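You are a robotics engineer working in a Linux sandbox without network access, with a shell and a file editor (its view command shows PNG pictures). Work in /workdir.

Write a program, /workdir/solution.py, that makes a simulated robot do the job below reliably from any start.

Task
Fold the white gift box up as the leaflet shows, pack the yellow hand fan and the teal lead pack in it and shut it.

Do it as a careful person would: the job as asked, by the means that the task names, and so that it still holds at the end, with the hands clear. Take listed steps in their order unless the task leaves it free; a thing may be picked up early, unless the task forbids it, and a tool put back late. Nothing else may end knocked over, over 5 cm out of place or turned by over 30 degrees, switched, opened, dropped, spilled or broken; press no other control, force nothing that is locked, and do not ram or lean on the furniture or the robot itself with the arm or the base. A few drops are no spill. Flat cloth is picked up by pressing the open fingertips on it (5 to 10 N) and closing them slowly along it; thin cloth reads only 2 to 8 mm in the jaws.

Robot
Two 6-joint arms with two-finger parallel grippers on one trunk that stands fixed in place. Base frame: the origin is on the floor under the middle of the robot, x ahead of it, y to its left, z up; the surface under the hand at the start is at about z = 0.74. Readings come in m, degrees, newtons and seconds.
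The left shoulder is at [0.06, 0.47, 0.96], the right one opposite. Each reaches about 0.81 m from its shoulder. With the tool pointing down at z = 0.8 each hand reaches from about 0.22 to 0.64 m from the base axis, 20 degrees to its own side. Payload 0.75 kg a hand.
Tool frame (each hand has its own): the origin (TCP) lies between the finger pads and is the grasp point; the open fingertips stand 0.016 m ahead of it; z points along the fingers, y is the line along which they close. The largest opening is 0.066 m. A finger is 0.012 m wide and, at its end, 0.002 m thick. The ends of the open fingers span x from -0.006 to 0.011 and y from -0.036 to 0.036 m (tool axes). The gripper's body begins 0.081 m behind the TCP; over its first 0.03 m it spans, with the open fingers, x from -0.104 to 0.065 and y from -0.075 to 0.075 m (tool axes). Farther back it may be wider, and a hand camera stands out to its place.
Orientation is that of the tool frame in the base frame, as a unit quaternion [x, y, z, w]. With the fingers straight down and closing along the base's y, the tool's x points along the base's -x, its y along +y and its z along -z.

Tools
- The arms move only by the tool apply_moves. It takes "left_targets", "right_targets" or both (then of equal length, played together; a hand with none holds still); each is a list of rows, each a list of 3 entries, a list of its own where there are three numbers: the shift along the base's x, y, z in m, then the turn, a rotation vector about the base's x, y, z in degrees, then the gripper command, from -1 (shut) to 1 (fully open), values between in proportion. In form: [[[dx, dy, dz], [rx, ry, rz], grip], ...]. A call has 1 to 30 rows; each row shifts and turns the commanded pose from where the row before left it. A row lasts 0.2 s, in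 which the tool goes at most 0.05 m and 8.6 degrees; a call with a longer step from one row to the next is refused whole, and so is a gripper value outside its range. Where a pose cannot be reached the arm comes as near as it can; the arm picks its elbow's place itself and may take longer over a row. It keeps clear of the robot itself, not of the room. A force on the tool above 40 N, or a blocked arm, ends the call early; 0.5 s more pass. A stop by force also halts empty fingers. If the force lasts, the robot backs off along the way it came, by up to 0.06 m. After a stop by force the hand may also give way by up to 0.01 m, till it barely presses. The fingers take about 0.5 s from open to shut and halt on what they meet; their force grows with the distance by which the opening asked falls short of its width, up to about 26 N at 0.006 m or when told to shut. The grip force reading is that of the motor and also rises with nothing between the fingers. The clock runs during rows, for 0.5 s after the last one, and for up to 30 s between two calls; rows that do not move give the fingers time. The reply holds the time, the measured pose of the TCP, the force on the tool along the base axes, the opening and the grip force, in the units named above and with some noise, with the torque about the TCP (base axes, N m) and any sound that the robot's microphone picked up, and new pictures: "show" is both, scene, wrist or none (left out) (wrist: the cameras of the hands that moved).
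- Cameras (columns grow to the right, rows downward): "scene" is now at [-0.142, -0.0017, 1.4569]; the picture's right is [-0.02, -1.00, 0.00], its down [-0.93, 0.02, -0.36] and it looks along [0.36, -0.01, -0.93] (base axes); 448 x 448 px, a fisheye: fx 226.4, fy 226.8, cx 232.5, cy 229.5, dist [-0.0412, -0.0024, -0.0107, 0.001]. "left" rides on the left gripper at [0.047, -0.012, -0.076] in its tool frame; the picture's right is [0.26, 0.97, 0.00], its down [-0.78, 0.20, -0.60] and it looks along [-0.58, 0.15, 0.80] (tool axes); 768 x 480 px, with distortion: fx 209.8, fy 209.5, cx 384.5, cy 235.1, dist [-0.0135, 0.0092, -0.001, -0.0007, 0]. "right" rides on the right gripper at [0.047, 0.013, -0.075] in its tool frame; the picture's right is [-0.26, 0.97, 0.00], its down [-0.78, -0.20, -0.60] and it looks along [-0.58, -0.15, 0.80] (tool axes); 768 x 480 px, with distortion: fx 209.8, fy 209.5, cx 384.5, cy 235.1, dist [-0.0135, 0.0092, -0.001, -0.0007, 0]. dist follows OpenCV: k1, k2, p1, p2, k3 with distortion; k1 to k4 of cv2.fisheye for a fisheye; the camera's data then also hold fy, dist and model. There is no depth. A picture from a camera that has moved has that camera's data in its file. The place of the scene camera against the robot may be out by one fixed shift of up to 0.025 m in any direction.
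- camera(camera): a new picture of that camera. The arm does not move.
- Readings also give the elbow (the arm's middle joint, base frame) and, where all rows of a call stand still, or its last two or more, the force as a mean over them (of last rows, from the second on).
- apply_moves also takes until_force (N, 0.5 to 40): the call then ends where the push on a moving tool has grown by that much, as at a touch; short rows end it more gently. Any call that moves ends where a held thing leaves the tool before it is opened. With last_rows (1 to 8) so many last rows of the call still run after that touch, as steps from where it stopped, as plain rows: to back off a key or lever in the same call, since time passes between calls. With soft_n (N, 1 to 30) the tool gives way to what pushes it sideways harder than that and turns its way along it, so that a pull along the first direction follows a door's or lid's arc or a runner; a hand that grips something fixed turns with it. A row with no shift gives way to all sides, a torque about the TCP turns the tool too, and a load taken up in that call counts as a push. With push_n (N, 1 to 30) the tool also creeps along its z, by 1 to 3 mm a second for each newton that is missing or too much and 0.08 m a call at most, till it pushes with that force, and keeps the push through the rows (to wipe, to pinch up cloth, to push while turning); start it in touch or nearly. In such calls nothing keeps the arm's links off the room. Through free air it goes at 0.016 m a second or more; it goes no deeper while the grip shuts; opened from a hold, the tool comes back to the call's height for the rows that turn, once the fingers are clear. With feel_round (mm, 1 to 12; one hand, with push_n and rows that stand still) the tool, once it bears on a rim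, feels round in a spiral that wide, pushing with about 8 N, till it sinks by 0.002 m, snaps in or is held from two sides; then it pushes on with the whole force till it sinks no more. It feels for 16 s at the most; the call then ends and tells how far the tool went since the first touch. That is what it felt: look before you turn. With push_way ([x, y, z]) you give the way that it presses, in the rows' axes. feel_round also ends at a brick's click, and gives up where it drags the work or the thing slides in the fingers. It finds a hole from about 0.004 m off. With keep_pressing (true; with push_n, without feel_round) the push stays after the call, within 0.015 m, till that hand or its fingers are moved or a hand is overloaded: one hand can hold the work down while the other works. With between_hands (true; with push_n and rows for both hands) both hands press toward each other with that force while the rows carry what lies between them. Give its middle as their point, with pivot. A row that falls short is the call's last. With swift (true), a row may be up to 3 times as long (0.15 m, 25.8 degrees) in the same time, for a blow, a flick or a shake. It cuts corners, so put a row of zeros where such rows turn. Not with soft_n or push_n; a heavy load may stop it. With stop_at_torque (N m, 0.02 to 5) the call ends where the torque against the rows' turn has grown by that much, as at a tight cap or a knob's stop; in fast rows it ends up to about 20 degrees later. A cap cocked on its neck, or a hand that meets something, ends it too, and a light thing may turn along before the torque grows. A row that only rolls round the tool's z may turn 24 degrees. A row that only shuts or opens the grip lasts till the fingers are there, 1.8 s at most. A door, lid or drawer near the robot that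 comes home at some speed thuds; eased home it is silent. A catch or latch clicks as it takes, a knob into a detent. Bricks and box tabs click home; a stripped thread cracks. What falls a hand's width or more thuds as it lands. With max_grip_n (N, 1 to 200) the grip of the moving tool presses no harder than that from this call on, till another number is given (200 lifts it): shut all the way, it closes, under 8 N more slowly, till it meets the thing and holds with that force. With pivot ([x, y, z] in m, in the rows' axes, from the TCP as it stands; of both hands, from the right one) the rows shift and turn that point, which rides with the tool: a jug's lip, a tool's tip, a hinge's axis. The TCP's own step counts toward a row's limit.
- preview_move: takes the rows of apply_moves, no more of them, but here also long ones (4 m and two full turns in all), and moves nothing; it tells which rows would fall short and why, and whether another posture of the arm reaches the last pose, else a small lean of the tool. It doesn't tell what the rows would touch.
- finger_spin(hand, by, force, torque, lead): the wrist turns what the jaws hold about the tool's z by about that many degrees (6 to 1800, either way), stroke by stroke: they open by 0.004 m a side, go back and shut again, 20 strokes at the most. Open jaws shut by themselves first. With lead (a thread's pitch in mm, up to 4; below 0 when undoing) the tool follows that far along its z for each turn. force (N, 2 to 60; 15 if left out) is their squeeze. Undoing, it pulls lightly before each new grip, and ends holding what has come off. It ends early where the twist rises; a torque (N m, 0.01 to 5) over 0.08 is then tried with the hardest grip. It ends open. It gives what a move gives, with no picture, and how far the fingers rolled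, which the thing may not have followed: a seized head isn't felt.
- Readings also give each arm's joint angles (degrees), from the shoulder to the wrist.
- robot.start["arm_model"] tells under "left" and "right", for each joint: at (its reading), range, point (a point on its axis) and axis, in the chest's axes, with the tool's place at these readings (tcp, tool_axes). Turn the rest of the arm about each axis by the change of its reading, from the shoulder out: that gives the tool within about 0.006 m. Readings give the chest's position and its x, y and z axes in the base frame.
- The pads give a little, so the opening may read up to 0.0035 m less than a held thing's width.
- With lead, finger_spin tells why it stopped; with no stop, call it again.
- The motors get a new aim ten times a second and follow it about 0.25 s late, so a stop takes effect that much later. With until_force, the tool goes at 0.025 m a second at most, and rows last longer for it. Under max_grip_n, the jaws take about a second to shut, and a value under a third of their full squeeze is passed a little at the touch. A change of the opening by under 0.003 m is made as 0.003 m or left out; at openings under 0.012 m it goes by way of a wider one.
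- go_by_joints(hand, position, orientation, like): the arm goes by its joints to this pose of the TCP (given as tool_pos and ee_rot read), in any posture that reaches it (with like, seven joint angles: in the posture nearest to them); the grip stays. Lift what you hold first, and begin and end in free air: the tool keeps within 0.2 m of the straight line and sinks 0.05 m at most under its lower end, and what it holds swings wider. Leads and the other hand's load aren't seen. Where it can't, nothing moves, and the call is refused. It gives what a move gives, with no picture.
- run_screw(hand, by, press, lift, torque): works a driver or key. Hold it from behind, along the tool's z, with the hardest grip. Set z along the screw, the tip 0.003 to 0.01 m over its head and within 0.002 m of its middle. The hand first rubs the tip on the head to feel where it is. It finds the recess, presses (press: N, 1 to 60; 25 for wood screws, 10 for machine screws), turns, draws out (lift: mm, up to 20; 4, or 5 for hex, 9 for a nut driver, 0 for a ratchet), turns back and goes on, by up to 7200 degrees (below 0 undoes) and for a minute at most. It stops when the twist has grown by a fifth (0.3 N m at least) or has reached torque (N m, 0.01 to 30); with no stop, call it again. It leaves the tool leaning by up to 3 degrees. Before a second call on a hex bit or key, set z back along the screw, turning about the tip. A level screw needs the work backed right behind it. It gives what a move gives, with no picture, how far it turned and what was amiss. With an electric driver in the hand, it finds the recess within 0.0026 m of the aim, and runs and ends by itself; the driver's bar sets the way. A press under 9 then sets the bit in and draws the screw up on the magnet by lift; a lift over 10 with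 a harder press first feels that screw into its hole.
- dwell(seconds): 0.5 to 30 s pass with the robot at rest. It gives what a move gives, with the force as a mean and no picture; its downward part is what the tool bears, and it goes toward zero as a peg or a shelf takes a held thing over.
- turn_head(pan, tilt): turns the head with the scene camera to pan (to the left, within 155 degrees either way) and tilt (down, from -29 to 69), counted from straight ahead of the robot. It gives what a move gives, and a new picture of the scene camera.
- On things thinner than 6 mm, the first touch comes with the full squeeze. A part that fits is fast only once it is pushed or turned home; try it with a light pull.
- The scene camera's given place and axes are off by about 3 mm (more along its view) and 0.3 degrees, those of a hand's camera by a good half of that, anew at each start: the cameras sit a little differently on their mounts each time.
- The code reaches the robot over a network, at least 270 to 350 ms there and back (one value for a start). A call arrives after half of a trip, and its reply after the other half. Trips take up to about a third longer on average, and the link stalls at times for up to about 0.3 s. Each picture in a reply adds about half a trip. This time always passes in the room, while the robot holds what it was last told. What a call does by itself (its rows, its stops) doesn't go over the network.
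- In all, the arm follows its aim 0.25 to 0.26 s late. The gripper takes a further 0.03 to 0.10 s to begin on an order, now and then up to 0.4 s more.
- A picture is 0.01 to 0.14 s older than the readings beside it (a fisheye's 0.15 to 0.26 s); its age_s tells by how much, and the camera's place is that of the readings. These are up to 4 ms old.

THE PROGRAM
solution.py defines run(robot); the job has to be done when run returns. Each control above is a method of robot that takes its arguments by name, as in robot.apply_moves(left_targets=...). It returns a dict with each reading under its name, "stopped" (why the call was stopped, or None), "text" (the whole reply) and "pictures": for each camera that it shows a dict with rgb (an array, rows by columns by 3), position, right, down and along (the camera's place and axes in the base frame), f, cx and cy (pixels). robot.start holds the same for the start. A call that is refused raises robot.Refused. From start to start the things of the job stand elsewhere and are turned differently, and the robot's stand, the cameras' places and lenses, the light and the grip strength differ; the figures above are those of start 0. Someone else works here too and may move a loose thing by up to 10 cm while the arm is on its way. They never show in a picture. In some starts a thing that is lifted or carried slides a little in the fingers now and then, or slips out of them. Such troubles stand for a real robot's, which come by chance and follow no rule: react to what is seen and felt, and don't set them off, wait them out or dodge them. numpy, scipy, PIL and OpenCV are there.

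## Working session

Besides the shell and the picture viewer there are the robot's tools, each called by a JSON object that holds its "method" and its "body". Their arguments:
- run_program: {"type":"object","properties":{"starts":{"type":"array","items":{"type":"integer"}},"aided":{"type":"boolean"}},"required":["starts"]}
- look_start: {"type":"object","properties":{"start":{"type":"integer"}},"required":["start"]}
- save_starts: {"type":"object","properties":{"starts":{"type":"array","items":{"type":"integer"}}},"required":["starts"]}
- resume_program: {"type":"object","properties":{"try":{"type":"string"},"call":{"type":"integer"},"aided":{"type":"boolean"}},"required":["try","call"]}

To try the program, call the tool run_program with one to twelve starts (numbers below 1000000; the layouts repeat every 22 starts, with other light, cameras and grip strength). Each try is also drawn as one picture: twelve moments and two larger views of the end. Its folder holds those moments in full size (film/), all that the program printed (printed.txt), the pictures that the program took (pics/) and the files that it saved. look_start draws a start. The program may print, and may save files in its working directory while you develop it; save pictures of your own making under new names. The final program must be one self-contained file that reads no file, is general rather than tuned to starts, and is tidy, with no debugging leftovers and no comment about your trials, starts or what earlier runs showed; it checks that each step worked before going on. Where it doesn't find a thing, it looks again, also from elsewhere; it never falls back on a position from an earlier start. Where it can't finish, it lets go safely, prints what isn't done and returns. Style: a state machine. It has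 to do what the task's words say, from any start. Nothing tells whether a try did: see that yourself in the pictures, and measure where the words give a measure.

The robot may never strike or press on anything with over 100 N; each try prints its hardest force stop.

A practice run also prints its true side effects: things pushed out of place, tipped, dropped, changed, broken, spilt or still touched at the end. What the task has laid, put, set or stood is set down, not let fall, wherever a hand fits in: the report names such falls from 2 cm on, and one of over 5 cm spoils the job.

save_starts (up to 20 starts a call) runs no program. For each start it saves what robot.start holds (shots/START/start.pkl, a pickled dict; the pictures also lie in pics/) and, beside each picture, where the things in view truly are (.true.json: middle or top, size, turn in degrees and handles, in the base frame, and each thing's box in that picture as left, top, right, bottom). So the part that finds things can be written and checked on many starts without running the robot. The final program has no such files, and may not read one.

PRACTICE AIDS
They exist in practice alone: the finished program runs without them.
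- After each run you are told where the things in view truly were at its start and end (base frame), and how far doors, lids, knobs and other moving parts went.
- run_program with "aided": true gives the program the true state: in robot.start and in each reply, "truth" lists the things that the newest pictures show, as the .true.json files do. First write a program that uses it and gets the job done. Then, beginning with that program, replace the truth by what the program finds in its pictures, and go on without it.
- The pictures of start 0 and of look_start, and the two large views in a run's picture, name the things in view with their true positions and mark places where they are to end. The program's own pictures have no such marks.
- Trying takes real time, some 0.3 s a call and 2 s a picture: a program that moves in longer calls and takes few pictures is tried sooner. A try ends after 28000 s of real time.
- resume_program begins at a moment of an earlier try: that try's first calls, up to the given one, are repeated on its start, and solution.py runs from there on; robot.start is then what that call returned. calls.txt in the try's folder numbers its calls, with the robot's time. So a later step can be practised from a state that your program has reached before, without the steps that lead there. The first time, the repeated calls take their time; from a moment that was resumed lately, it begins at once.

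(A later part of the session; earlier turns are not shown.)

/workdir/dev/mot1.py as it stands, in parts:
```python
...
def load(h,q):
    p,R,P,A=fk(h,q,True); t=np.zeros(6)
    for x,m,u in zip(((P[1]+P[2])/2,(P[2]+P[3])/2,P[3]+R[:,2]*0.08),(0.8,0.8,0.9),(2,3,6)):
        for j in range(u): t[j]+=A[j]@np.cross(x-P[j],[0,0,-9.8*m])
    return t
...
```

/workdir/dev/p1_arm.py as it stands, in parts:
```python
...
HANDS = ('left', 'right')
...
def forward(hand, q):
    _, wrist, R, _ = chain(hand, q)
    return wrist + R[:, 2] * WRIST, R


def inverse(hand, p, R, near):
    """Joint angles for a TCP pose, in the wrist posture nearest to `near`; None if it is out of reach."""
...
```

```bash
cd /workdir; cat dev/p3_see.py; cat dev/mot1.py; cat dev/t1.py; cat dev/sheet.py
```

```text
# ---------------------------------------------------------------- seeing

def is_mat(c):
    return (c[..., 1] > 1.3 * c[..., 0] + 3) & (c[..., 1] > 1.02 * c[..., 2]) & (c[..., 0] < 95)


def is_card(c, white):
    return (c[..., 0] > 0.78 * c[..., 1]) & (c[..., 2] > 0.68 * c[..., 1]) & (c[..., 1] > 0.36 * white)


class View:
    """One picture, with the camera's pose as it was read and as it is reckoned to be."""

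    def __init__(self, name, reply):
        picture = reply['pictures'][name]
        self.name, self.lens = name, picture
        self.rgb = cv2.GaussianBlur(np.asarray(picture['rgb'], np.float32), (0, 0), 0.7)
        u, _, v = np.linalg.svd(np.array([picture['right'], picture['down'], picture['along']]).T)
        self.read = (np.array(picture['position']) * 1000, u @ v)
        self.at, self.axes = self.read
        self.joints = joint_readings(reply, name) if name in HANDS else None
        self.slack = np.zeros(6)
        self.white = 170.0

    def corrected(self, error):
        """The camera's pose, given the errors of the joints' zeros and of its mount."""
        at, axes = self.read
        if self.joints is None:
            return at + error[:3], to_matrix(error[3:]) @ axes
        p0, R0 = forward(self.name, self.joints)
        p, R = forward(self.name, self.joints + error[:6])
        return p + R @ ((at - p0) @ R0 + error[6:9]), R @ to_matrix(error[9:]) @ R0.T @ axes

    def locate(self, error):
        at, axes = self.corrected(error)
        self.at, self.axes = at + self.slack[:3], to_matrix(self.slack[3:]) @ axes

    def pixels(self, points):
        return self.through_lens((np.asarray(points) - self.at) @ self.axes)

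    def through_lens(self, q):
        d = self.lens['dist']
        if self.lens['model'] == 'fisheye':
            r = np.hypot(q[..., 0], q[..., 1]) + 1e-9
            angle = np.arctan2(r, q[..., 2])
            k = angle * np.polyval([d[3], d[2], d[1], d[0], 1], angle ** 2) / r
            x, y = q[..., 0] * k, q[..., 1] * k
        else:
            depth = np.maximum(q[..., 2], 0.01)
            a, b = q[..., 0] / depth, q[..., 1] / depth
            r2 = np.minimum(a * a + b * b, 9)
            k = np.polyval([d[4], d[1], d[0], 1], r2)
            x = a * k + 2 * d[2] * a * b + d[3] * (r2 + 2 * a * a)
            y = b * k + d[2] * (r2 + 2 * b * b) + 2 * d[3] * a * b
        return np.stack([self.lens['cx'] + self.lens['f'] * x, self.lens['cy'] + self.lens['fy'] * y], -1)

    def colours(self, pixels):
        pixels = np.clip(pixels, -50, 2000).astype(np.float32)
        return cv2.remap(self.rgb, pixels[..., 0], pixels[..., 1], cv2.INTER_LINEAR)

    def from_above(self, xs, ys, height):
        x, y = np.meshgrid(xs, ys, indexing='ij')
        return self.colours(self.pixels(np.stack([x, y, np.full_like(x, TABLE + height)], -1)))


def joint_readings(reply, hand):
    return np.array(reply[hand + '_joint angles'])[[0, 1, 3, 4, 5, 6]]


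def find_blank(view):
    """Rough place of the flat blank in a picture of the scene camera, or None."""
    step, reach = 4.0, 85
    xs, ys = np.arange(-200, 1000, step), np.arange(-700, 700, step)
    top = view.from_above(xs, ys, CARD)
    mat = is_mat(top)
    card = is_card(top, 170) & (cv2.blur(mat.astype(np.float32), (61, 61)) > 0.03)
    evidence = card.astype(np.float32) - mat
    best = (0.45, None)
    for yaw in range(-180, 180, 3):
        shape = np.zeros((2 * reach + 1, 2 * reach + 1), np.uint8)
        for *_, outline in PANELS.values():
            cv2.fillPoly(shape, [np.round((outline @ rot_z(yaw)[:2, :2].T)[:, ::-1] / step + reach).astype(np.int32)], 1)
        pattern = 2.0 * shape - cv2.dilate(shape, np.ones((13, 13)))
        score = cv2.matchTemplate(evidence, pattern.astype(np.float32), cv2.TM_CCORR) / np.abs(pattern).sum()
        i, j = np.unravel_index(score.argmax(), score.shape)
        if score[i, j] > best[0]:
            best = (score[i, j], Box([xs[i + reach], ys[j + reach], yaw]))
    return best[1]


def fingertip_pixels(views):
    """The near corners of the two open fingertips, from several pictures of one hand's camera."""
    view = views[0]
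    lightest = np.max([v.rgb[..., 1] for v in views], axis=0)
    found = []
    for s in (1, -1):
        guess = np.round(fingertip_guess(view, s, np.zeros(12))).astype(int)
        patch = lightest[guess[1] - 16:guess[1] + 17, guess[0] - 16:guess[0] + 17]
        patch = cv2.resize(patch, None, fx=4, fy=4, interpolation=cv2.INTER_LINEAR)
        dark, light = np.percentile(patch, (4, 70))
        v, u = np.nonzero(patch < (dark + light) / 2)
        outward = (-0.7 * s, -0.7) if s * SIDE[view.name] < 0 else (-0.25 * s, -0.97)
        k = np.argmax(u * outward[0] + v * outward[1])
        clear = light > 2.2 * dark and 4 < u[k] < 128 and 4 < v[k] < 128
        found.append(guess - 16 + (np.array([u[k], v[k]]) + 0.5) / 4 - 0.5 if clear else None)
    return found


def fingertip_guess(view, s, error):
    p, R = forward(view.name, view.joints + error[:6])
    at, axes = view.corrected(error)
    return view.through_lens((p + R @ [8.5, 33.0 * s, 16.0] - at) @ axes)


def model_edges(view, frames):
    """The edge samples in view: their numbers, places, pixels, pixel normals, and whether card lies behind."""
    R = np.array([frames[name][0] for name in NAMES])[EDGE_PANEL]
    at = np.einsum('nij,nj->ni', R, EDGE_AT) + np.array([frames[name][1] for name in NAMES])[EDGE_PANEL]
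    out, face = np.einsum('nij,nj->ni', R, EDGE_OUT), R[:, :, 2]
    facing = (face * unit(view.at - at)).sum(1)
    at = at + face * np.sign(facing)[:, None] * CARD / 2
    pixel = view.pixels(at)
    along = unit(view.pixels(at + np.cross(face, out)) - pixel)
    normal = view.pixels(at + out) - pixel
    normal = unit(normal - along * (normal * along).sum(1)[:, None])
    height, width = view.rgb.shape[:2]
    distance = np.linalg.norm(at - view.at, axis=1)
    seen = ((np.abs(facing) > 0.12) & ((at - view.at) @ view.axes[:, 2] > 0.3 * distance)
            & (pixel > 4).all(1) & (pixel < [width - 5, height - 5]).all(1))
    k = np.nonzero(seen)[0]
    aside = unit(out[k] - unit(at[k] - view.at) * (out[k] * unit(at[k] - view.at)).sum(1)[:, None]) * 3
    hidden = first_hit(frames, view.at, at[k]) < 1 - 8 / distance[k]
    behind = first_hit(frames, view.at, at[k] + aside) < np.inf
    k, behind = k[~hidden], behind[~hidden]
    return k, at[k], pixel[k], normal[k], behind


def match_edges(view, frames, reach):
    """For each edge sample, where the picture shows the edge: number, place, normal and miss in pixels."""
    k, at, pixel, normal, behind = model_edges(view, frames)
    k, at, pixel, normal = k[~behind], at[~behind], pixel[~behind], normal[~behind]
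    if not len(k):
        return k, at, normal, np.zeros(0)
    steps = np.arange(-reach - 4, reach + 4.1, 0.5)
    profile = view.colours(pixel[:, None] + steps[:, None] * normal[:, None])
    drop = profile[:, 6:-10, 0] - profile[:, 10:-6, 0]
    drop *= is_card(profile[:, :-16], view.white) & is_mat(profile[:, 16:])
    rows, best = np.arange(len(k)), drop.argmax(1)
    good = (drop[rows, best] > 15) & (best > 0) & (best < drop.shape[1] - 1)
    best = np.clip(best, 1, drop.shape[1] - 2)
    a, b, c = drop[rows, best - 1], drop[rows, best], drop[rows, best + 1]
    miss = steps[8:-8][best] + 0.25 * (a - c) / np.minimum(a - 2 * b + c, -1e-6) * ((a > 0) & (c > 0))
    return k[good], at[good], normal[good], miss[good]


class Sight:
    """Fits the box model to pictures, and learns on the way how far the arms and cameras are out."""

    PRIOR = {'left': [1.5, 1.5, 1.5, 3, 3, 3, 2, 2, 2, 0.25, 0.25, 0.25], 'scene': [15, 15, 15, 0.3, 0.3, 0.3]}
    PRIOR['right'] = PRIOR['left']
    SLACK = np.array([0.7, 0.7, 0.7, 0.12, 0.12, 0.12])

    def __init__(self):
        self.error = {name: np.zeros(len(prior)) for name, prior in self.PRIOR.items()}
        self.fingertips = {}

    def _camera_slope(self, view):
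        """How the camera's pose changes with each error."""
        error = self.error[view.name]
        at, axes = view.corrected(error)
        moved = [view.corrected(error + 0.01 * e) for e in np.eye(len(error))]
        return np.array([np.r_[a - at, to_vector(R @ axes.T)] for a, R in moved]).T / 0.01

    def _fingertip_rows(self, hand):
        view, found = self.fingertips[hand]
        error = self.error[hand]
        for s, pixel in zip((1, -1), found):
            if pixel is not None:
                guess = fingertip_guess(view, s, error)
                yield np.array([fingertip_guess(view, s, error + 0.01 * e) - guess for e in np.eye(12)]).T / 0.01, pixel - guess

    def fit(self, views, box, reaches, place_doubt=(30, 30, 10), fold_doubt=None, learn=False):
        """Moves box onto the pictures. Gives the edge points that agree, per panel."""
        start, fold_doubt = box.copy(), fold_doubt or {}
        names = list(self.PRIOR) if learn else []
        doubt = [place_doubt, [fold_doubt.get(name, 0.01) for name in FOLDS]]
        doubt += [self.PRIOR[name] for name in names] + [self.SLACK] * len(views)
        ends = np.cumsum([len(d) for d in doubt])
        span = [slice(end - len(d), end) for end, d in zip(ends, doubt)]
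        weight = 1 / np.concatenate(doubt) ** 2
        for reach in reaches:
            off = [box.place - start.place, [box.folds[name] - start.folds[name] for name in FOLDS]]
            off = np.concatenate(off + [self.error[name] for name in names] + [v.slack for v in views])
            frames, slopes, misses, panels = box.frames(), [], [], []
            for view, own in zip(views, span[-len(views):]):
                view.locate(self.error[view.name])
                k, at, normal, miss = match_edges(view, frames, reach)
                pixel = view.pixels(at)
                shift = np.stack([((view.pixels(at + 0.1 * e) - pixel) * normal).sum(1) / 0.1 for e in np.eye(3)], 1)

                def turn(centre):
                    return np.radians(np.cross(at - centre, shift))

                slope = np.zeros((len(k), len(off)))
                slope[:, :3] = np.c_[shift[:, :2], turn(box.point(0, 0, 0))[:, 2]]
                for j, name in enumerate(FOLDS):
                    R, t = frames[name]
                    axis = R @ np.cross(PANELS[name][2], UP)
                    slope[:, 3 + j] = turn(R @ PANELS[name][1] + t) @ axis * CARRIES[EDGE_PANEL[k], j]
                slope[:, own] = -np.c_[shift, turn(view.at)]
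                if learn:
                    slope[:, span[2 + names.index(view.name)]] = slope[:, own] @ self._camera_slope(view)
                slopes.append(slope), misses.append(miss), panels.append(EDGE_PANEL[k])
            slope, miss, panels = np.vstack(slopes), np.concatenate(misses), np.concatenate(panels)
            fixed, pull = np.diag(weight), -weight * off
            for hand in self.fingertips if learn else ():
                block = span[2 + names.index(hand)]
                for rows, gap in self._fingertip_rows(hand):
                    fixed[block, block] += rows.T @ rows / 0.7 ** 2
                    pull[block] += rows.T @ gap / 0.7 ** 2
            step = np.zeros(len(off))
            for scale in np.geomspace(reach, max(reach / 8, 0.6), 6):
                trust = 1 / (1 + ((miss - slope @ step) / scale) ** 2) ** 2
                step = np.linalg.solve(fixed + (slope.T * trust) @ slope, pull + slope.T @ (trust * miss))
            box.place += step[:3]
            for name, change in zip(FOLDS, step[span[1]]):
                box.folds[name] += change
            for name, block in zip(names, span[2:]):
                self.error[name] = self.error[name] + step[block]
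            for view, own in zip(views, span[-len(views):]):
                view.slack = view.slack + step[own]
        for view in views:
            view.locate(self.error[view.name])
        agree = panels[np.abs(miss - slope @ step) < 1.2]
        return {name: int((agree == i).sum()) for i, name in enumerate(NAMES)}


import pickle,time
BAND=np.array([0.11,1.07,0.33,0.13,0.23,0.18])
def load(h,q):
    p,R,P,A=fk(h,q,True); t=np.zeros(6)
    for x,m,u in zip(((P[1]+P[2])/2,(P[2]+P[3])/2,P[3]+R[:,2]*0.08),(0.8,0.8,0.9),(2,3,6)):
        for j in range(u): t[j]+=A[j]@np.cross(x-P[j],[0,0,-9.8*m])
    return t
def aim(h,q,lean):
    G=load(h,q); b=BAND.copy(); b[1]=0.15+0.14*abs(G[1])
    return q+b*lean-G*[0,0.19,0.13,0.6,0.3,0]
class M:
    def __init__(s,robot):
        s.robot=robot; s.r=robot.start; s.log=[]; s.cmd={}; s.g={}; s.des={}; s.lean={}; s.bias={}; s.quiet=False
        for h in HANDS: s.sync(h); s.g[h]=float(np.clip(s.r[h+'_width']/0.033-1,-1,1)); s.bias[h]=np.zeros(6)
        s.t0=time.time()
    def q(s,h): return np.array(s.r[h+'_joint angles'])[[0,1,3,4,5,6]]
    def pose(s,h): return np.array(s.r[h+'_tool_pos']),Rot.from_quat(s.r[h+'_ee_rot']).as_matrix()
    def sync(s,h): s.cmd[h]=s.pose(h); s.des[h]=s.pose(h); s.lean[h]=np.zeros(6)
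    def jump(s,h,p,R):
        s.r=s.robot.go_by_joints(hand=h,position=list(map(float,p)),orientation=Rot.from_matrix(R).as_quat().tolist())
        s.cmd[h]=(np.array(p),R); s.des[h]=s.pose(h); s.lean[h]=np.clip((ik(h,np.array(p),R,s.q(h))-s.q(h))/BAND,-1,1); s.rec('jump')
    def go(s,left=None,right=None,v=0.025,w=6,still=1,tag='',learn=False,**kw):
        tg={h:t for h,t in(('left',left),('right',right)) if t is not None}
        tg={h:(t if isinstance(t,list) else [t]) for h,t in tg.items()}
        rows={h:[] for h in tg}; cur={h:s.des[h] for h in tg}; q={h:ik(h,*cur[h],s.q(h)) for h in tg}
        for i in range(max(len(t) for t in tg.values())):
            d={}
            for h,t in tg.items():
                p,R,g=t[min(i,len(t)-1)]; p=np.array(p,float)
                d[h]=(p-cur[h][0],rv(R@cur[h][1].T),float(np.clip(g,-1,1))); s.g[h]=d[h][2]
            n=int(max(max(np.linalg.norm(a)/v,np.linalg.norm(b)/w) for a,b,g in d.values())-1e-6)+1
            for h,(a,b,g) in d.items():
                for k in range(1,n+1):
                    P=(cur[h][0]+a*k/n,mat(b*k/n)@cur[h][1]); qn=ik(h,*P,q[h]); assert qn is not None,('reach',h,P[0])
                    s.lean[h]=np.clip(s.lean[h]+(qn-q[h])/0.04,-1,1); q[h]=qn
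                    C=fk(h,aim(h,qn,s.lean[h])+s.bias[h]); dp=C[0]-s.cmd[h][0]; dr=rv(C[1]@s.cmd[h][1].T)
                    f=min(1,0.049/(np.linalg.norm(dp)+1e-9),8.5/(np.linalg.norm(dr)+1e-9)); dp*=f; dr*=f
                    rows[h].append([dp.tolist(),dr.tolist(),g]); s.cmd[h]=(s.cmd[h][0]+dp,mat(dr)@s.cmd[h][1])
                cur[h]=P
        for h in tg: rows[h]+=[[[0,0,0],[0,0,0],s.g[h]]]*still; s.des[h]=cur[h]
        N=len(rows[h]); show=kw.pop('show','none')
        for i in range(0,N,30):
            s.r=s.robot.apply_moves(**{h+'_targets':rows[h][i:i+30] for h in tg},show=show if i+30>=N else 'none',**kw)
            if s.r['stopped'] or 'out of reach' in s.r['text']: break
        if s.r['stopped'] or 'out of reach' in s.r['text']:
            print('STOP',s.r['stopped'],[l for l in s.r['text'].split('\n') if 'reach' in l])
            for h in tg: s.sync(h)
        for h in tg:
            p,R=s.pose(h)
            if not s.quiet: print(tag,h[0],'t',s.r['time_s'],'p',np.round(p*1000,1),'err',np.round((p-cur[h][0])*1000,1),'dq',np.round(s.q(h)-q[h],1),'F',np.round(s.r[h+'_ft_force']).astype(int),'w',s.r[h+'_width'])
            if learn and not s.r['stopped']: s.bias[h]+=learn*(q[h]-s.q(h))
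        s.rec(tag); return s.r
    def rec(s,tag):
        s.log.append(dict(tag=tag,cmd=dict(s.cmd),des=dict(s.des),r=dict(s.r)))
        snd=[l for l in s.r['text'].split('\n') if 'sound' in l or 'click' in l or 'hear' in l]
        if snd: print('SOUND',snd)
        if s.r.get('truth'):
            a=s.angles()
            if a!=getattr(s,'last',None): print('   T',*a); s.last=a
    def things(s):
        return {x['name'].replace('white gift box','').strip() or 'box':x for x in s.r.get('truth') or []}
    def angles(s):
        T=s.things()
        return (T['box']['centre'],T['box']['yaw'],T['box'].get('tilt')) if 'box' in T else None,' '.join('%s=%.0f'%(''.join(w[0] for w in n.split())+('' if n!='lid' else 'id'),t['now']) for n,t in sorted(T.items()) if 'now' in t and abs(t['now'])>0.5)
    def cam(s,c,tag=''):
        r=s.robot.camera(camera=c); s.r={**s.r,**r}; s.rec(tag); return r['pictures'][c]
    def done(s):
        pickle.dump(s.log,open('log.pkl','wb')); print('real',time.time()-s.t0)
def run(robot):
    m=M(robot)
    try: body(m)
    finally: m.done()
import pickle,time,sys
for f in('p1_arm','p2_box','p3_see'): exec(open(f+'.py').read())
np.set_printoptions(precision=2,suppress=True,linewidth=200)
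for st in(13,7,15):
    L=[l['r'] for l in pickle.load(open(f'../runs/006_start{st}/log.pkl','rb')) if l['r'].get('pictures')]
    s0=pickle.load(open(f'../shots/{st}/start.pkl','rb'))
    t0=time.time(); sv=View('scene',s0); b0=find_blank(sv); print(b0.place,time.time()-t0,[t['centre'] for t in L[0]['truth'] if t['name']=='white gift box'])
    for sel in(range(0,5),range(5,10),range(16)):
        S=Sight(); box=b0.copy()
        V=[View(h,L[i]) for i in sel for h in HANDS]
        for h in HANDS: vs=[v for v in V if v.name==h]; S.fingertips[h]=(vs[0],fingertip_pixels(vs))
        t0=time.time(); n=S.fit(V+[View('scene',s0)],box,(40,30,20,12,6,3,3),learn=True)
        print(' box',box.place,sum(n.values()),'t %.1f'%(time.time()-t0),'scene',S.error['scene'],'slack',np.std([v.slack for v in V],0))
        for h in HANDS: print('   ',h[0],S.error[h],np.array([g for r,g in S._fingertip_rows(h)]).ravel())
import sys,glob
from PIL import Image, ImageDraw
import numpy as np
run=sorted(glob.glob('/workdir/runs/'+sys.argv[1]+'*'))[-1]; cols=int(sys.argv[2]); sc=float(sys.argv[3])
fs=[]
for a in sys.argv[4:]:
    fs+=sorted(f for f in glob.glob(f'{run}/pics/*{a}*.png'))
w,h=int(768*sc),int(480*sc)
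W=Image.new('RGB',(w*cols,h*((len(fs)-1)//cols+1)))
for i,f in enumerate(fs):
    im=Image.open(f)
    if 'scene' in f: im=im.crop((112,70,352,220))
    else: im=im.rotate(180)
    im=im.resize((w,h),Image.BICUBIC); im=Image.fromarray((255*(np.array(im)/255)**0.75).astype(np.uint8))
    ImageDraw.Draw(im).text((4,4),f.split('/')[-1][:-4],fill=(255,255,0)); W.paste(im,(i%cols*w,i//cols*h))
W.save('/workdir/v.png'); print(len(fs))
```

View /workdir/start0/pics/000_scene.png

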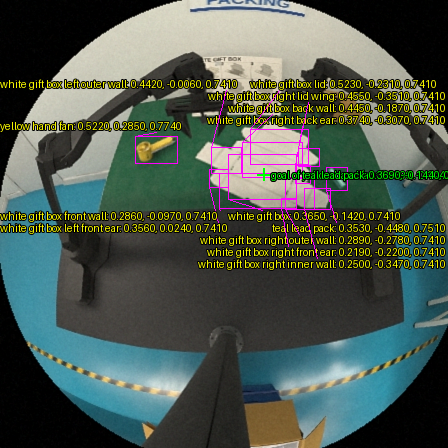

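```bash
cd /workdir; cat dev/e6.py; cat dev/e5.py; ls runs; ls runs/009*; cat runs/009*/printed.txt | tail -50; python3 -c "
import json
d=json.load(open('shots/2/pics/000_scene.true.json'))
for t in d['things'] if isinstance(d,dict) else d: print(t)
"
```

```text
def T(tip,R,g=-1): return (np.array(tip)-R[:,2]*0.016,R,g)
def frame(m):
    t=m.things()['box']; return np.array(t['centre'][:2]+[0.74]),Rz(t['yaw']+90)
def tipz(m,h): p,R=m.pose(h); return p[2]+R[2,2]*0.016
def hold(m,x,y,tilt=25):
    c,B=frame(m); p=c+B@[x,y,0]; d=unit((p-[0.06,-0.47,0])*[1,1,0])
    R=tool(d*np.sin(np.radians(tilt))-[0,0,np.cos(np.radians(tilt))],[0,1,0])
    q=m.des['right']
    m.go(right=[(q[0]+[0,0,0.03],q[1],-1),T(p+[0,0,0.02],R)]); m.go(right=T(p+[0,0,-0.002],R),v=0.008)
def fold(m,x,y0,L,angs,tilt=0):
    c,B=frame(m); R=B@tool([0,-np.sin(np.radians(tilt)),-np.cos(np.radians(tilt))],[0,1,0])
    P=lambda y,z:T(c+B@[x,y0+y,z],R)
    A=lambda a,r:P(r*np.cos(np.radians(a))+0.002*np.sin(np.radians(a)),r*np.sin(np.radians(a)))
    q=m.des['left']
    m.go(left=[(q[0]*[1,1,0]+[0,0,0.86],q[1],-1),P(L+0.012,0.10),P(L+0.012,0.012)],learn=0.7)
    m.go(left=[P(L+0.012,-0.001)],v=0.004); c[2]=tipz(m,'left')
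    m.go(left=[P(L+0.012,-0.0005),P(L-0.012,-0.0005)],v=0.004)
    m.go(left=[A(a,L-0.012) for a in(5,10,20,30,40,50,60)],v=0.004)
    last=60; m.quiet=True
    for a in angs:
        m.go(left=[A(b,L-0.012) for b in range(last,a+1,10)],v=0.01); last=max(a-80,20)
        m.go(left=[A(b,L-0.012) for b in range(a,last-1,-10)],v=0.01,still=4)
    m.quiet=False
    m.go(left=[A(last,L+0.03),P(L+0.03,0.1)],show='wrist')
def body(m):
    c,B=frame(m); D=tool([0,0,-1],[0,1,0]); m.quiet=False
    m.jump('left',c+[0,0.25,0.2],D); m.jump('right',c+[0,-0.1,0.2],tool([0,0.3,-1],[0,1,0]))
    m.go(right=(c+[0,-0.05,0.1],tool([0,0.3,-1],[0,1,0]),-1),left=(c+[0,0.25,0.19],D,-1),show='both')
    hold(m,0.09,-0.01,35)
    fold(m,0.085,0.116,0.048,(70,90,110,130,150))
    hold(m,0.14,-0.02,45)
    fold(m,0.19,0.11,0.0655,(70,90,110,130,150))
    m.cam('scene')
def body(m):
    m.quiet=True
    D=tool([0,0,-1],[0,1,0])
    m.jump('left',[0.33,0.22,1.0],D)
    m.jump('right',[0.33,-0.06,0.93],D)
    # left camera looks along -y at the right hand
    L=tool([0,-np.sin(np.radians(55)),-np.cos(np.radians(55))],[1,0,0])
    m.go(left=([0.345,0.075,0.98],L,1))
    for a,g in((0,1),(45,1),(90,1),(90,-1),(-90,-1),(-90,1)):
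        m.go(right=([0.33,-0.06,0.93],Rz(a)@D,g),still=3); m.cam('left',str(a))
003_start13
004_start13
005_start13
006_start13
006_start15
006_start7
007_start13
008_start13
009_start13
010_start13
011_start2
calls.txt
film
film.png
log.pkl
pics
printed.txt
solution.py
   T ([0.332, -0.047, 0.741], -90.0, 0) 
 l t 6.1 p [332.9 238.3 770.6] err [0.9 0.3 0.6] dq [-0.2 -0.  -0.2  0.2  0.3 -0.2] F [ 2 -1  4] w 0.0
 r t 6.1 p [331.9 -76.8 770.6] err [-0.1  0.2  0.6] dq [ 0.1 -0.  -0.1 -0.3  0.2  0.3] F [-3 -5  3] w 0.0
 l t 7.9 p [331.9 237.3 757.2] err [-0.1 -0.7  0.7] dq [ 0.1 -0.1  0.1  0.  -0.1 -0.2] F [2 0 7] w 0.0
 r t 7.9 p [333.1 -73.8 759.7] err [1.1 3.2 4.7] dq [ 0.1 -0.5 -0.1  0.3 -0.2 -0.5] F [-3 -4  8] w 0.0
 l t 10.2 p [333.8 230.7 757. ] err [ 1.8 15.7  0.5] dq [-1.6 -0.3  0.6 -1.2  1.6 -0.3] F [-8 24 18] w 0.0
   T ([0.332, -0.05, 0.741], -90.0, 0) 
 l t 11.7 p [333.9 230.1 757. ] err [ 1.9 16.1 -3. ] dq [-1.7  0.1  0.7 -1.2  1.  -0.2] F [-2 17 -3] w 0.0
 l t 13.4 p [334.  229.3 762.3] err [ 2.  18.3 -7.7] dq [-1.9  0.8  0.8 -1.2  0.6 -0.1] F [ 1 18 -5] w 0.0
   T ([0.333, -0.05, 0.741], -90.0, 0) liw=3 lwt=2
 l t 15.5 p [333.9 225.2 779.1] err [ 1.9 22.2 -5.9] dq [-2.2  0.3  1.1 -1.3  1.2 -0.4] F [-3 25  1] w 0.0
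   T ([0.333, -0.05, 0.741], -90.0, 0) liw=12 lwt=5
 l t 17.5 p [336.1 206.  802.3] err [ 4.1 13.   2.3] dq [-1.4 -0.7  0.7 -1.   1.1  0.9] F [-4 17  6] w 0.0
   T ([0.333, -0.057, 0.741], -91.0, 0) liw=35 lwt=4
 l t 20.1 p [336.7 163.9 828. ] err [4.7 0.9 8. ] dq [-0.3 -0.9 -0.3 -0.9  0.4 -0.2] F [-6 10 15] w 0.0
   T ([0.333, -0.063, 0.741], -91.0, 0) liw=75 lwt=-1
 l t 22.6 p [336.5 128.5 829. ] err [ 4.5 -4.5  9. ] dq [ 0.1 -0.8 -0.7 -0.6 -0.1  0.1] F [-4  5 10] w 0.0
   T ([0.333, -0.063, 0.741], -91.0, 0) liw=103
 l t 25.2 p [332.5 104.1 809.7] err [ 0.5  1.1 -0.3] dq [-0.1  0.   0.1 -0.3  0.   0. ] F [-4  6  2] w 0.0
   T ([0.333, -0.063, 0.741], -91.0, 0) liw=121 lwt=8
 l t 27.0 p [332.8  84.7 809.1] err [ 0.8  1.7 -0.9] dq [-0.1 -0.1  0.4 -0.3 -0.4 -0.2] F [-6  8  1] w 0.0
   T ([0.333, -0.063, 0.741], -91.0, 0) liw=131 low=6 lwt=8
 l t 31.0 p [333.9 141.9 830.7] err [  1.9 -11.1  20.7] dq [ 0.5 -2.5 -0.5  0.7 -0.1 -0.5] F [-1 -6 16] w 0.0
   T ([0.333, -0.063, 0.741], -91.0, 0) liw=94 lwt=-3
 l t 35.2 p [334.2 232.7 810.7] err [ 2.2 -0.3  0.7] dq [-0.3  0.  -0.1  0.1 -0.2 -0.8] F [ 6 -7 -4] w 0.0
   T ([0.333, -0.063, 0.741], -91.0, 0) liw=54 lwt=-1
real 67.86387729644775
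{'name': 'white gift box', 'centre': [0.312, 0.018, 0.741], 'size': [0.236, 0.107, 0.002], 'yaw': -86.0, 'tilt': 0, 'foot_top_z': [0.74, 0.742], 'box': [243, 292, 310, 335]}
{'name': 'yellow hand fan', 'centre': [0.448, 0.446, 0.774], 'size': [0.188, 0.06, 0.067], 'yaw': -15.0, 'tilt': 0, 'foot_top_z': [0.74, 0.807], 'box': [175, 244, 205, 270]}
{'name': 'white gift box inside', 'top': [0.316, 0.018, 0.742], 'size': [0.197, 0.081], 'yaw': -86.0}
{'name': 'teal lead pack', 'centre': [0.44, -0.285, 0.751], 'size': [0.09, 0.024, 0.022], 'yaw': -155.0, 'tilt': 0, 'foot_top_z': [0.74, 0.762], 'box': [344, 290, 362, 314]}
{'name': 'white gift box left back ear', 'centre': [0.393, 0.163, 0.741], 'handles': [[0.388, 0.181, 0.741]], 'moves': 'turns', 'axis': [1.0, 0.06, 0.0], 'pivot': [0.397, 0.14, 0.741], 'now': 0.0, 'shut_open': [90.0, 0.0], 'box': [241, 280, 255, 294]}
{'name': 'white gift box left lid wing', 'centre': [0.484, 0.167, 0.741], 'handles': [[0.492, 0.199, 0.741]], 'moves': 'turns', 'axis': [1.0, 0.06, 0.0], 'pivot': [0.485, 0.139, 0.741], 'now': 0.0, 'shut_open': [90.0, 0.0], 'box': [245, 262, 262, 280]}
{'name': 'white gift box left inner wall', 'centre': [0.298, 0.253, 0.741], 'handles': [[0.296, 0.282, 0.741]], 'moves': 'turns', 'axis': [1.0, 0.06, 0.0], 'pivot': [0.3, 0.216, 0.741], 'now': 0.0, 'shut_open': [90.0, 0.0], 'box': [204, 286, 231, 311]}
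{'name': 'white gift box right outer wall', 'centre': [0.322, -0.138, 0.741], 'moves': 'turns', 'axis': [-1.0, -0.06, 0.0], 'pivot': [0.32, -0.1, 0.741], 'now': -0.0, 'shut_open': [90.0, 0.0], 'box': [305, 306, 328, 337]}
{'name': 'white gift box right back ear', 'centre': [0.41, -0.116, 0.741], 'handles': [[0.407, -0.134, 0.741]], 'moves': 'turns', 'axis': [-1.0, -0.06, 0.0], 'pivot': [0.411, -0.092, 0.741], 'now': 0.0, 'shut_open': [90.0, 0.0], 'box': [308, 291, 322, 310]}
{'name': 'white gift box left wall top', 'centre': [0.3, 0.214, 0.741], 'moves': 'turns', 'axis': [1.0, 0.06, 0.0], 'pivot': [0.301, 0.211, 0.741], 'now': 0.0, 'shut_open': [90.0, 0.0]}
{'name': 'white gift box back wall', 'centre': [0.403, 0.024, 0.741], 'moves': 'turns', 'axis': [0.06, -1.0, 0.0], 'pivot': [0.366, 0.021, 0.741], 'now': -0.0, 'shut_open': [90.0, 0.0], 'box': [251, 277, 311, 310]}
{'name': 'white gift box right wall top', 'centre': [0.324, -0.177, 0.741], 'moves': 'turns', 'axis': [-1.0, -0.06, 0.0], 'pivot': [0.324, -0.175, 0.741], 'now': 0.0, 'shut_open': [90.0, 0.0]}
{'name': 'white gift box left outer wall', 'centre': [0.303, 0.174, 0.741], 'moves': 'turns', 'axis': [1.0, 0.06, 0.0], 'pivot': [0.305, 0.136, 0.741], 'now': -0.0, 'shut_open': [90.0, 0.0], 'box': [223, 289, 251, 317]}
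{'name': 'white gift box right front ear', 'centre': [0.232, -0.127, 0.741], 'handles': [[0.237, -0.144, 0.741]], 'moves': 'turns', 'axis': [-1.0, -0.06, 0.0], 'pivot': [0.228, -0.103, 0.741], 'now': -0.0, 'shut_open': [90.0, 0.0], 'box': [301, 330, 317, 347]}
{'name': 'white gift box front wall', 'centre': [0.222, 0.013, 0.741], 'moves': 'turns', 'axis': [-0.06, 1.0, 0.0], 'pivot': [0.259, 0.015, 0.741], 'now': -0.0, 'shut_open': [90.0, 0.0], 'box': [241, 313, 306, 346]}
{'name': 'white gift box right inner wall', 'centre': [0.327, -0.216, 0.741], 'handles': [[0.329, -0.246, 0.741]], 'moves': 'turns', 'axis': [-1.0, -0.06, 0.0], 'pivot': [0.325, -0.18, 0.741], 'now': 0.0, 'shut_open': [90.0, 0.0], 'box': [323, 308, 347, 339]}
```

```bash
cd /workdir; cat dev/e3.py; tail -32 runs/006_start13/solution.py; python3 - <<'E'
import pickle,numpy as np
exec(open('dev/p1_arm.py').read())
L=pickle.load(open('runs/009_start13/log.pkl','rb'))
for l in L[:12]:
    r=l['r']
    for h in HANDS:
        q=np.array(r[h+'_joint angles'])[[0,1,3,4,5,6]]
        p=np.array(r[h+'_tool_pos'])*1000;R=Rotation.from_quat(r[h+'_ee_rot']).as_matrix()
        print(h,np.round(forward(h,q)[0]-p,1),np.round(inverse(h,p,R,q)-q,2))
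print(L[5]['r']['text'][:1500]); print([k for k in L[5]['r']])
for s in range(22):
    import json
    d=json.load(open(f'shots/{s}/pics/000_scene.true.json'))
    d=d['things'] if isinstance(d,dict) else d
    print(s,[(t['name'][-4:],t['centre'][:2],t['yaw']) for t in d if t['name'] in('white gift box','yellow hand fan','teal lead pack')])
E
```

```text
def run(robot):
    m=M(robot)
    try: body(m)
    finally: m.done()
def body(m):
    import builtins,io,contextlib
    rng=np.random.default_rng(1)
    c=np.array(m.things()['box']['centre'])
    with contextlib.redirect_stdout(io.StringIO()):
      for k in range(16):
        tg={}
        for h in HANDS:
            s=SIDE[h]
            while True:
                p=np.array([rng.uniform(0.30,0.46),s*rng.uniform(0.12,0.22),rng.uniform(0.86,0.94)])
                R=mat([-s*rng.uniform(-10,40),-rng.uniform(-15,25),0])@Rz(-s*rng.uniform(-10,90))@tool([0,0,-1],[0,1,0])
                q=ik(h,p,R,m.q(h))
                if q is not None and (q>LO+10).all() and (q<HI-10).all() and q[4]>20 and abs(q[3])<80: break
            tg[h]=(p,R,1)
        m.go(**tg,show='wrist',tag='big')
        for i in range(3):
            t2={}
            for h in HANDS:
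                q=ik(h,*m.cmd[h],m.q(h))+rng.normal(0,1,6)*[1.5,2,2,3,3,3]
                t2[h]=(*fk(h,q),1)
            m.go(**t2,tag='small',still=int(rng.integers(0,3)))
        T=s.things()
        return (T['box']['centre'],T['box']['yaw'],T['box'].get('tilt')) if 'box' in T else None,{''.join(w[0] for w in n.split())+('' if n!='lid' else 'id'):t['now'] for n,t in T.items() if 'now' in t and abs(t['now'])>0.4}
    def cam(s,c,tag=''):
        r=s.robot.camera(camera=c); s.r={**s.r,**r}; s.rec(tag); return r['pictures'][c]
    def done(s):
        pickle.dump(s.log,open('log.pkl','wb')); print('real',time.time()-s.t0)
def run(robot):
    m=M(robot)
    try: body(m)
    finally: m.done()
def body(m):
    import builtins,io,contextlib
    rng=np.random.default_rng(1)
    c=np.array(m.things()['box']['centre'])
    with contextlib.redirect_stdout(io.StringIO()):
      for k in range(16):
        tg={}
        for h in HANDS:
            s=SIDE[h]
            while True:
                p=np.array([rng.uniform(0.30,0.46),s*rng.uniform(0.12,0.22),rng.uniform(0.86,0.94)])
                R=mat([-s*rng.uniform(-10,40),-rng.uniform(-15,25),0])@Rz(-s*rng.uniform(-10,90))@tool([0,0,-1],[0,1,0])
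                q=ik(h,p,R,m.q(h))
                if q is not None and (q>LO+10).all() and (q<HI-10).all() and q[4]>20 and abs(q[3])<80: break
            tg[h]=(p,R,1)
        m.go(**tg,show='wrist',tag='big')
        for i in range(3):
            t2={}
            for h in HANDS:
                q=ik(h,*m.cmd[h],m.q(h))+rng.normal(0,1,6)*[1.5,2,2,3,3,3]
                t2[h]=(*fk(h,q),1)
            m.go(**t2,tag='small',still=int(rng.integers(0,3)))
left [-0.1 -0.2 -0. ] [-0.06 -0.01  0.01  0.04 -0.01  0.01]
right [-0.2  0.2  0.2] [-0.    0.06 -0.04 -0.06  0.05 -0.02]
left [-0.3  0.1 -0. ] [ 0.   -0.02  0.02 -0.04 -0.1   0.11]
right [-0.3 -0.  -0.1] [-0.02 -0.   -0.   -0.03 -0.06  0.07]
left [-0.2 -0.1  0.2] [-0.06  0.    0.05  0.07 -0.14 -0.04]
right [-0.6 -0.1 -0.5] [ 0.01 -0.03 -0.08 -0.27  0.01  0.27]
left [-0.5  0.1 -0.5] [-0.01 -0.08  0.02 -0.11 -0.09  0.04]
right [0.1 0.4 0.5] [-0.01  0.05  0.01 -0.08  0.02  0.22]
left [-0.2 -0.2 -0.2] [-0.03 -0.02 -0.01 -0.02  0.05 -0.02]
right [ 0.   0.3 -0.2] [-0.01 -0.05  0.04 -0.06  0.04  0.14]
left [ 0.3 -0.1  0.1] [ 0.07 -0.    0.04 -0.13 -0.01  0.2 ]
right [ 0.5  0.1 -0.1] [ 0.04 -0.05  0.07 -0.03  0.03  0.07]
left [ 0.   0.1 -0. ] [-0.03 -0.01  0.02  0.14 -0.05 -0.09]
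right [ 0.2 -0.1 -0.1] [ 0.04 -0.05  0.07 -0.03 -0.07  0.07]
left [ 0.2 -0.4  0.3] [-0.01  0.05  0.   -0.03  0.08  0.21]
right [-0.5 -0.  -0.3] [-0.03 -0.02 -0.04 -0.08 -0.02  0.12]
left [-0.4  0.4 -0.2] [-0.    0.03 -0.1  -0.01  0.03  0.12]
right [-0.2 -0.3  0.1] [-0.01  0.04 -0.05  0.09 -0.03  0.02]
left [ 0.3 -0.1 -0.1] [ 0.06 -0.07  0.11 -0.09 -0.08  0.12]
right [ 0.  -0.1 -0. ] [ 0.02 -0.01  0.   -0.04 -0.04  0.15]
left [ 0.4 -0.2  0.1] [ 0.03 -0.03  0.08 -0.01 -0.03  0.04]
right [ 0.1 -0.2 -0. ] [ 0.04 -0.    0.   -0.05 -0.04  0.17]
left [-0.1  0.5 -0.6] [ 0.06 -0.08  0.01 -0.09 -0.08  0.07]
right [ 0.1 -0.2 -0. ] [ 0.04 -0.    0.   -0.05 -0.04  0.17]
time_s: 11.7
left_tool_pos: [0.3339, 0.2301, 0.757]
left_ee_rot: [-0.005, 1.0, 0.016, -0.007]
left_ft_force: [-1.8, 17.4, -3.1]
left_moment: [0.25, -0.01, 0.0]
left_width: 0.0
left_grip_force: 20.7
left_joint angles: [41.6, 27.7, 0.0, 115.8, -1.2, 38.3, 43.1]
left_elbow: [0.204, 0.342, 1.1979]
right_tool_pos: [0.3339, -0.0743, 0.7596]
right_ee_rot: [-0.001, 0.988, 0.152, 0.004]
right_ft_force: [-4.5, -9.4, 13.9]
right_moment: [0.05, -0.04, -0.04]
right_width: 0.0
right_grip_force: 20.6
right_joint angles: [50.9, 36.2, 0.0, 100.1, 20.7, 31.3, 34.2]
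right_elbow: [0.202, -0.2951, 1.1669]
left joints allow a turn about the tool's z of: [220.0, -130.0]
chest position: [-0.0003, 0.0001, 0.96]
chest axes: [[1.0, 0.0, 0.0003], [0.0, 1.0, -0.0002], [-0.0003, 0.0002, 1.0]]
head pan, tilt: [-12.3, 58.3]
['stopped', 'text', 'time_s', 'left_tool_pos', 'left_ee_rot', 'left_ft_force', 'left_moment', 'left_width', 'left_grip_force', 'left_joint angles', 'left_elbow', 'right_tool_pos', 'right_ee_rot', 'right_ft_force', 'right_moment', 'right_width', 'right_grip_force', 'right_joint angles', 'right_elbow', "left joints allow a turn about the tool's z of", 'chest position', 'chest axes', 'head pan, tilt', 'truth', 'pictures']
0 [(' box', [0.365, -0.142], -119.0), (' fan', [0.522, 0.285], -55.0), ('pack', [0.353, -0.448], 29.0)]
1 [(' box', [0.305, -0.015], -121.0), (' fan', [0.439, 0.25], 139.0), ('pack', [0.326, -0.32], -145.0)]
2 [(' box', [0.312, 0.018], -86.0), (' fan', [0.448, 0.446], -15.0), ('pack', [0.44, -0.285], -155.0)]
3 [(' box', [0.331, 0.029], -97.0), (' fan', [0.549, 0.343], 13.0), ('pack', [0.421, -0.259], 108.0)]
4 [(' box', [0.338, -0.105], -60.0), (' fan', [0.51, 0.328], 47.0), ('pack', [0.312, -0.442], -11.0)]
5 [(' box', [0.341, 0.078], -114.0), (' fan', [0.553, 0.484], 107.0), ('pack', [0.51, -0.275], -106.0)]
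6 [(' box', [0.259, 0.034], -104.0), (' fan', [0.428, 0.422], 74.0), ('pack', [0.42, -0.283], 80.0)]
7 [(' box', [0.337, 0.009], -99.0), (' fan', [0.54, 0.305], -92.0), ('pack', [0.391, -0.346], -88.0)]
8 [(' box', [0.296, -0.035], -106.0), (' fan', [0.388, 0.401], 90.0), ('pack', [0.542, -0.295], -152.0)]
9 [(' box', [0.299, -0.058], -105.0), (' fan', [0.451, 0.248], -67.0), ('pack', [0.295, -0.485], -116.0)]
10 [(' box', [0.323, 0.002], -120.0), (' fan', [0.339, 0.397], 154.0), ('pack', [0.363, -0.354], -33.0)]
11 [(' box', [0.291, 0.08], -77.0), (' fan', [0.433, 0.377], 113.0), ('pack', [0.486, -0.211], 34.0)]
12 [(' box', [0.318, 0.058], -96.0), (' fan', [0.437, 0.383], 13.0), ('pack', [0.57, -0.195], 61.0)]
13 [(' box', [0.332, -0.047], -90.0), (' fan', [0.507, 0.245], -12.0), ('pack', [0.48, -0.331], 77.0)]
14 [(' box', [0.254, 0.022], -85.0), (' fan', [0.25, 0.371], 147.0), ('pack', [0.374, -0.389], -11.0)]
15 [(' box', [0.297, -0.046], -88.0), (' fan', [0.504, 0.304], -79.0), ('pack', [0.413, -0.484], 146.0)]
16 [(' box', [0.283, -0.063], -94.0), (' fan', [0.38, 0.341], -58.0), ('pack', [0.405, -0.329], -14.0)]
17 [(' box', [0.281, 0.018], -100.0), (' fan', [0.514, 0.338], -45.0), ('pack', [0.49, -0.234], 69.0)]
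18 [(' box', [0.287, -0.013], -96.0), (' fan', [0.45, 0.432], -149.0), ('pack', [0.424, -0.341], 107.0)]
19 [(' box', [0.329, -0.056], -66.0), (' fan', [0.431, 0.339], 126.0), ('pack', [0.32, -0.406], 152.0)]
20 [(' box', [0.282, -0.07], -114.0), (' fan', [0.406, 0.406], -71.0), ('pack', [0.278, -0.391], -70.0)]
21 [(' box', [0.286, -0.005], -113.0), (' fan', [0.312, 0.425], 110.0), ('pack', [0.352, -0.41], -48.0)]
```

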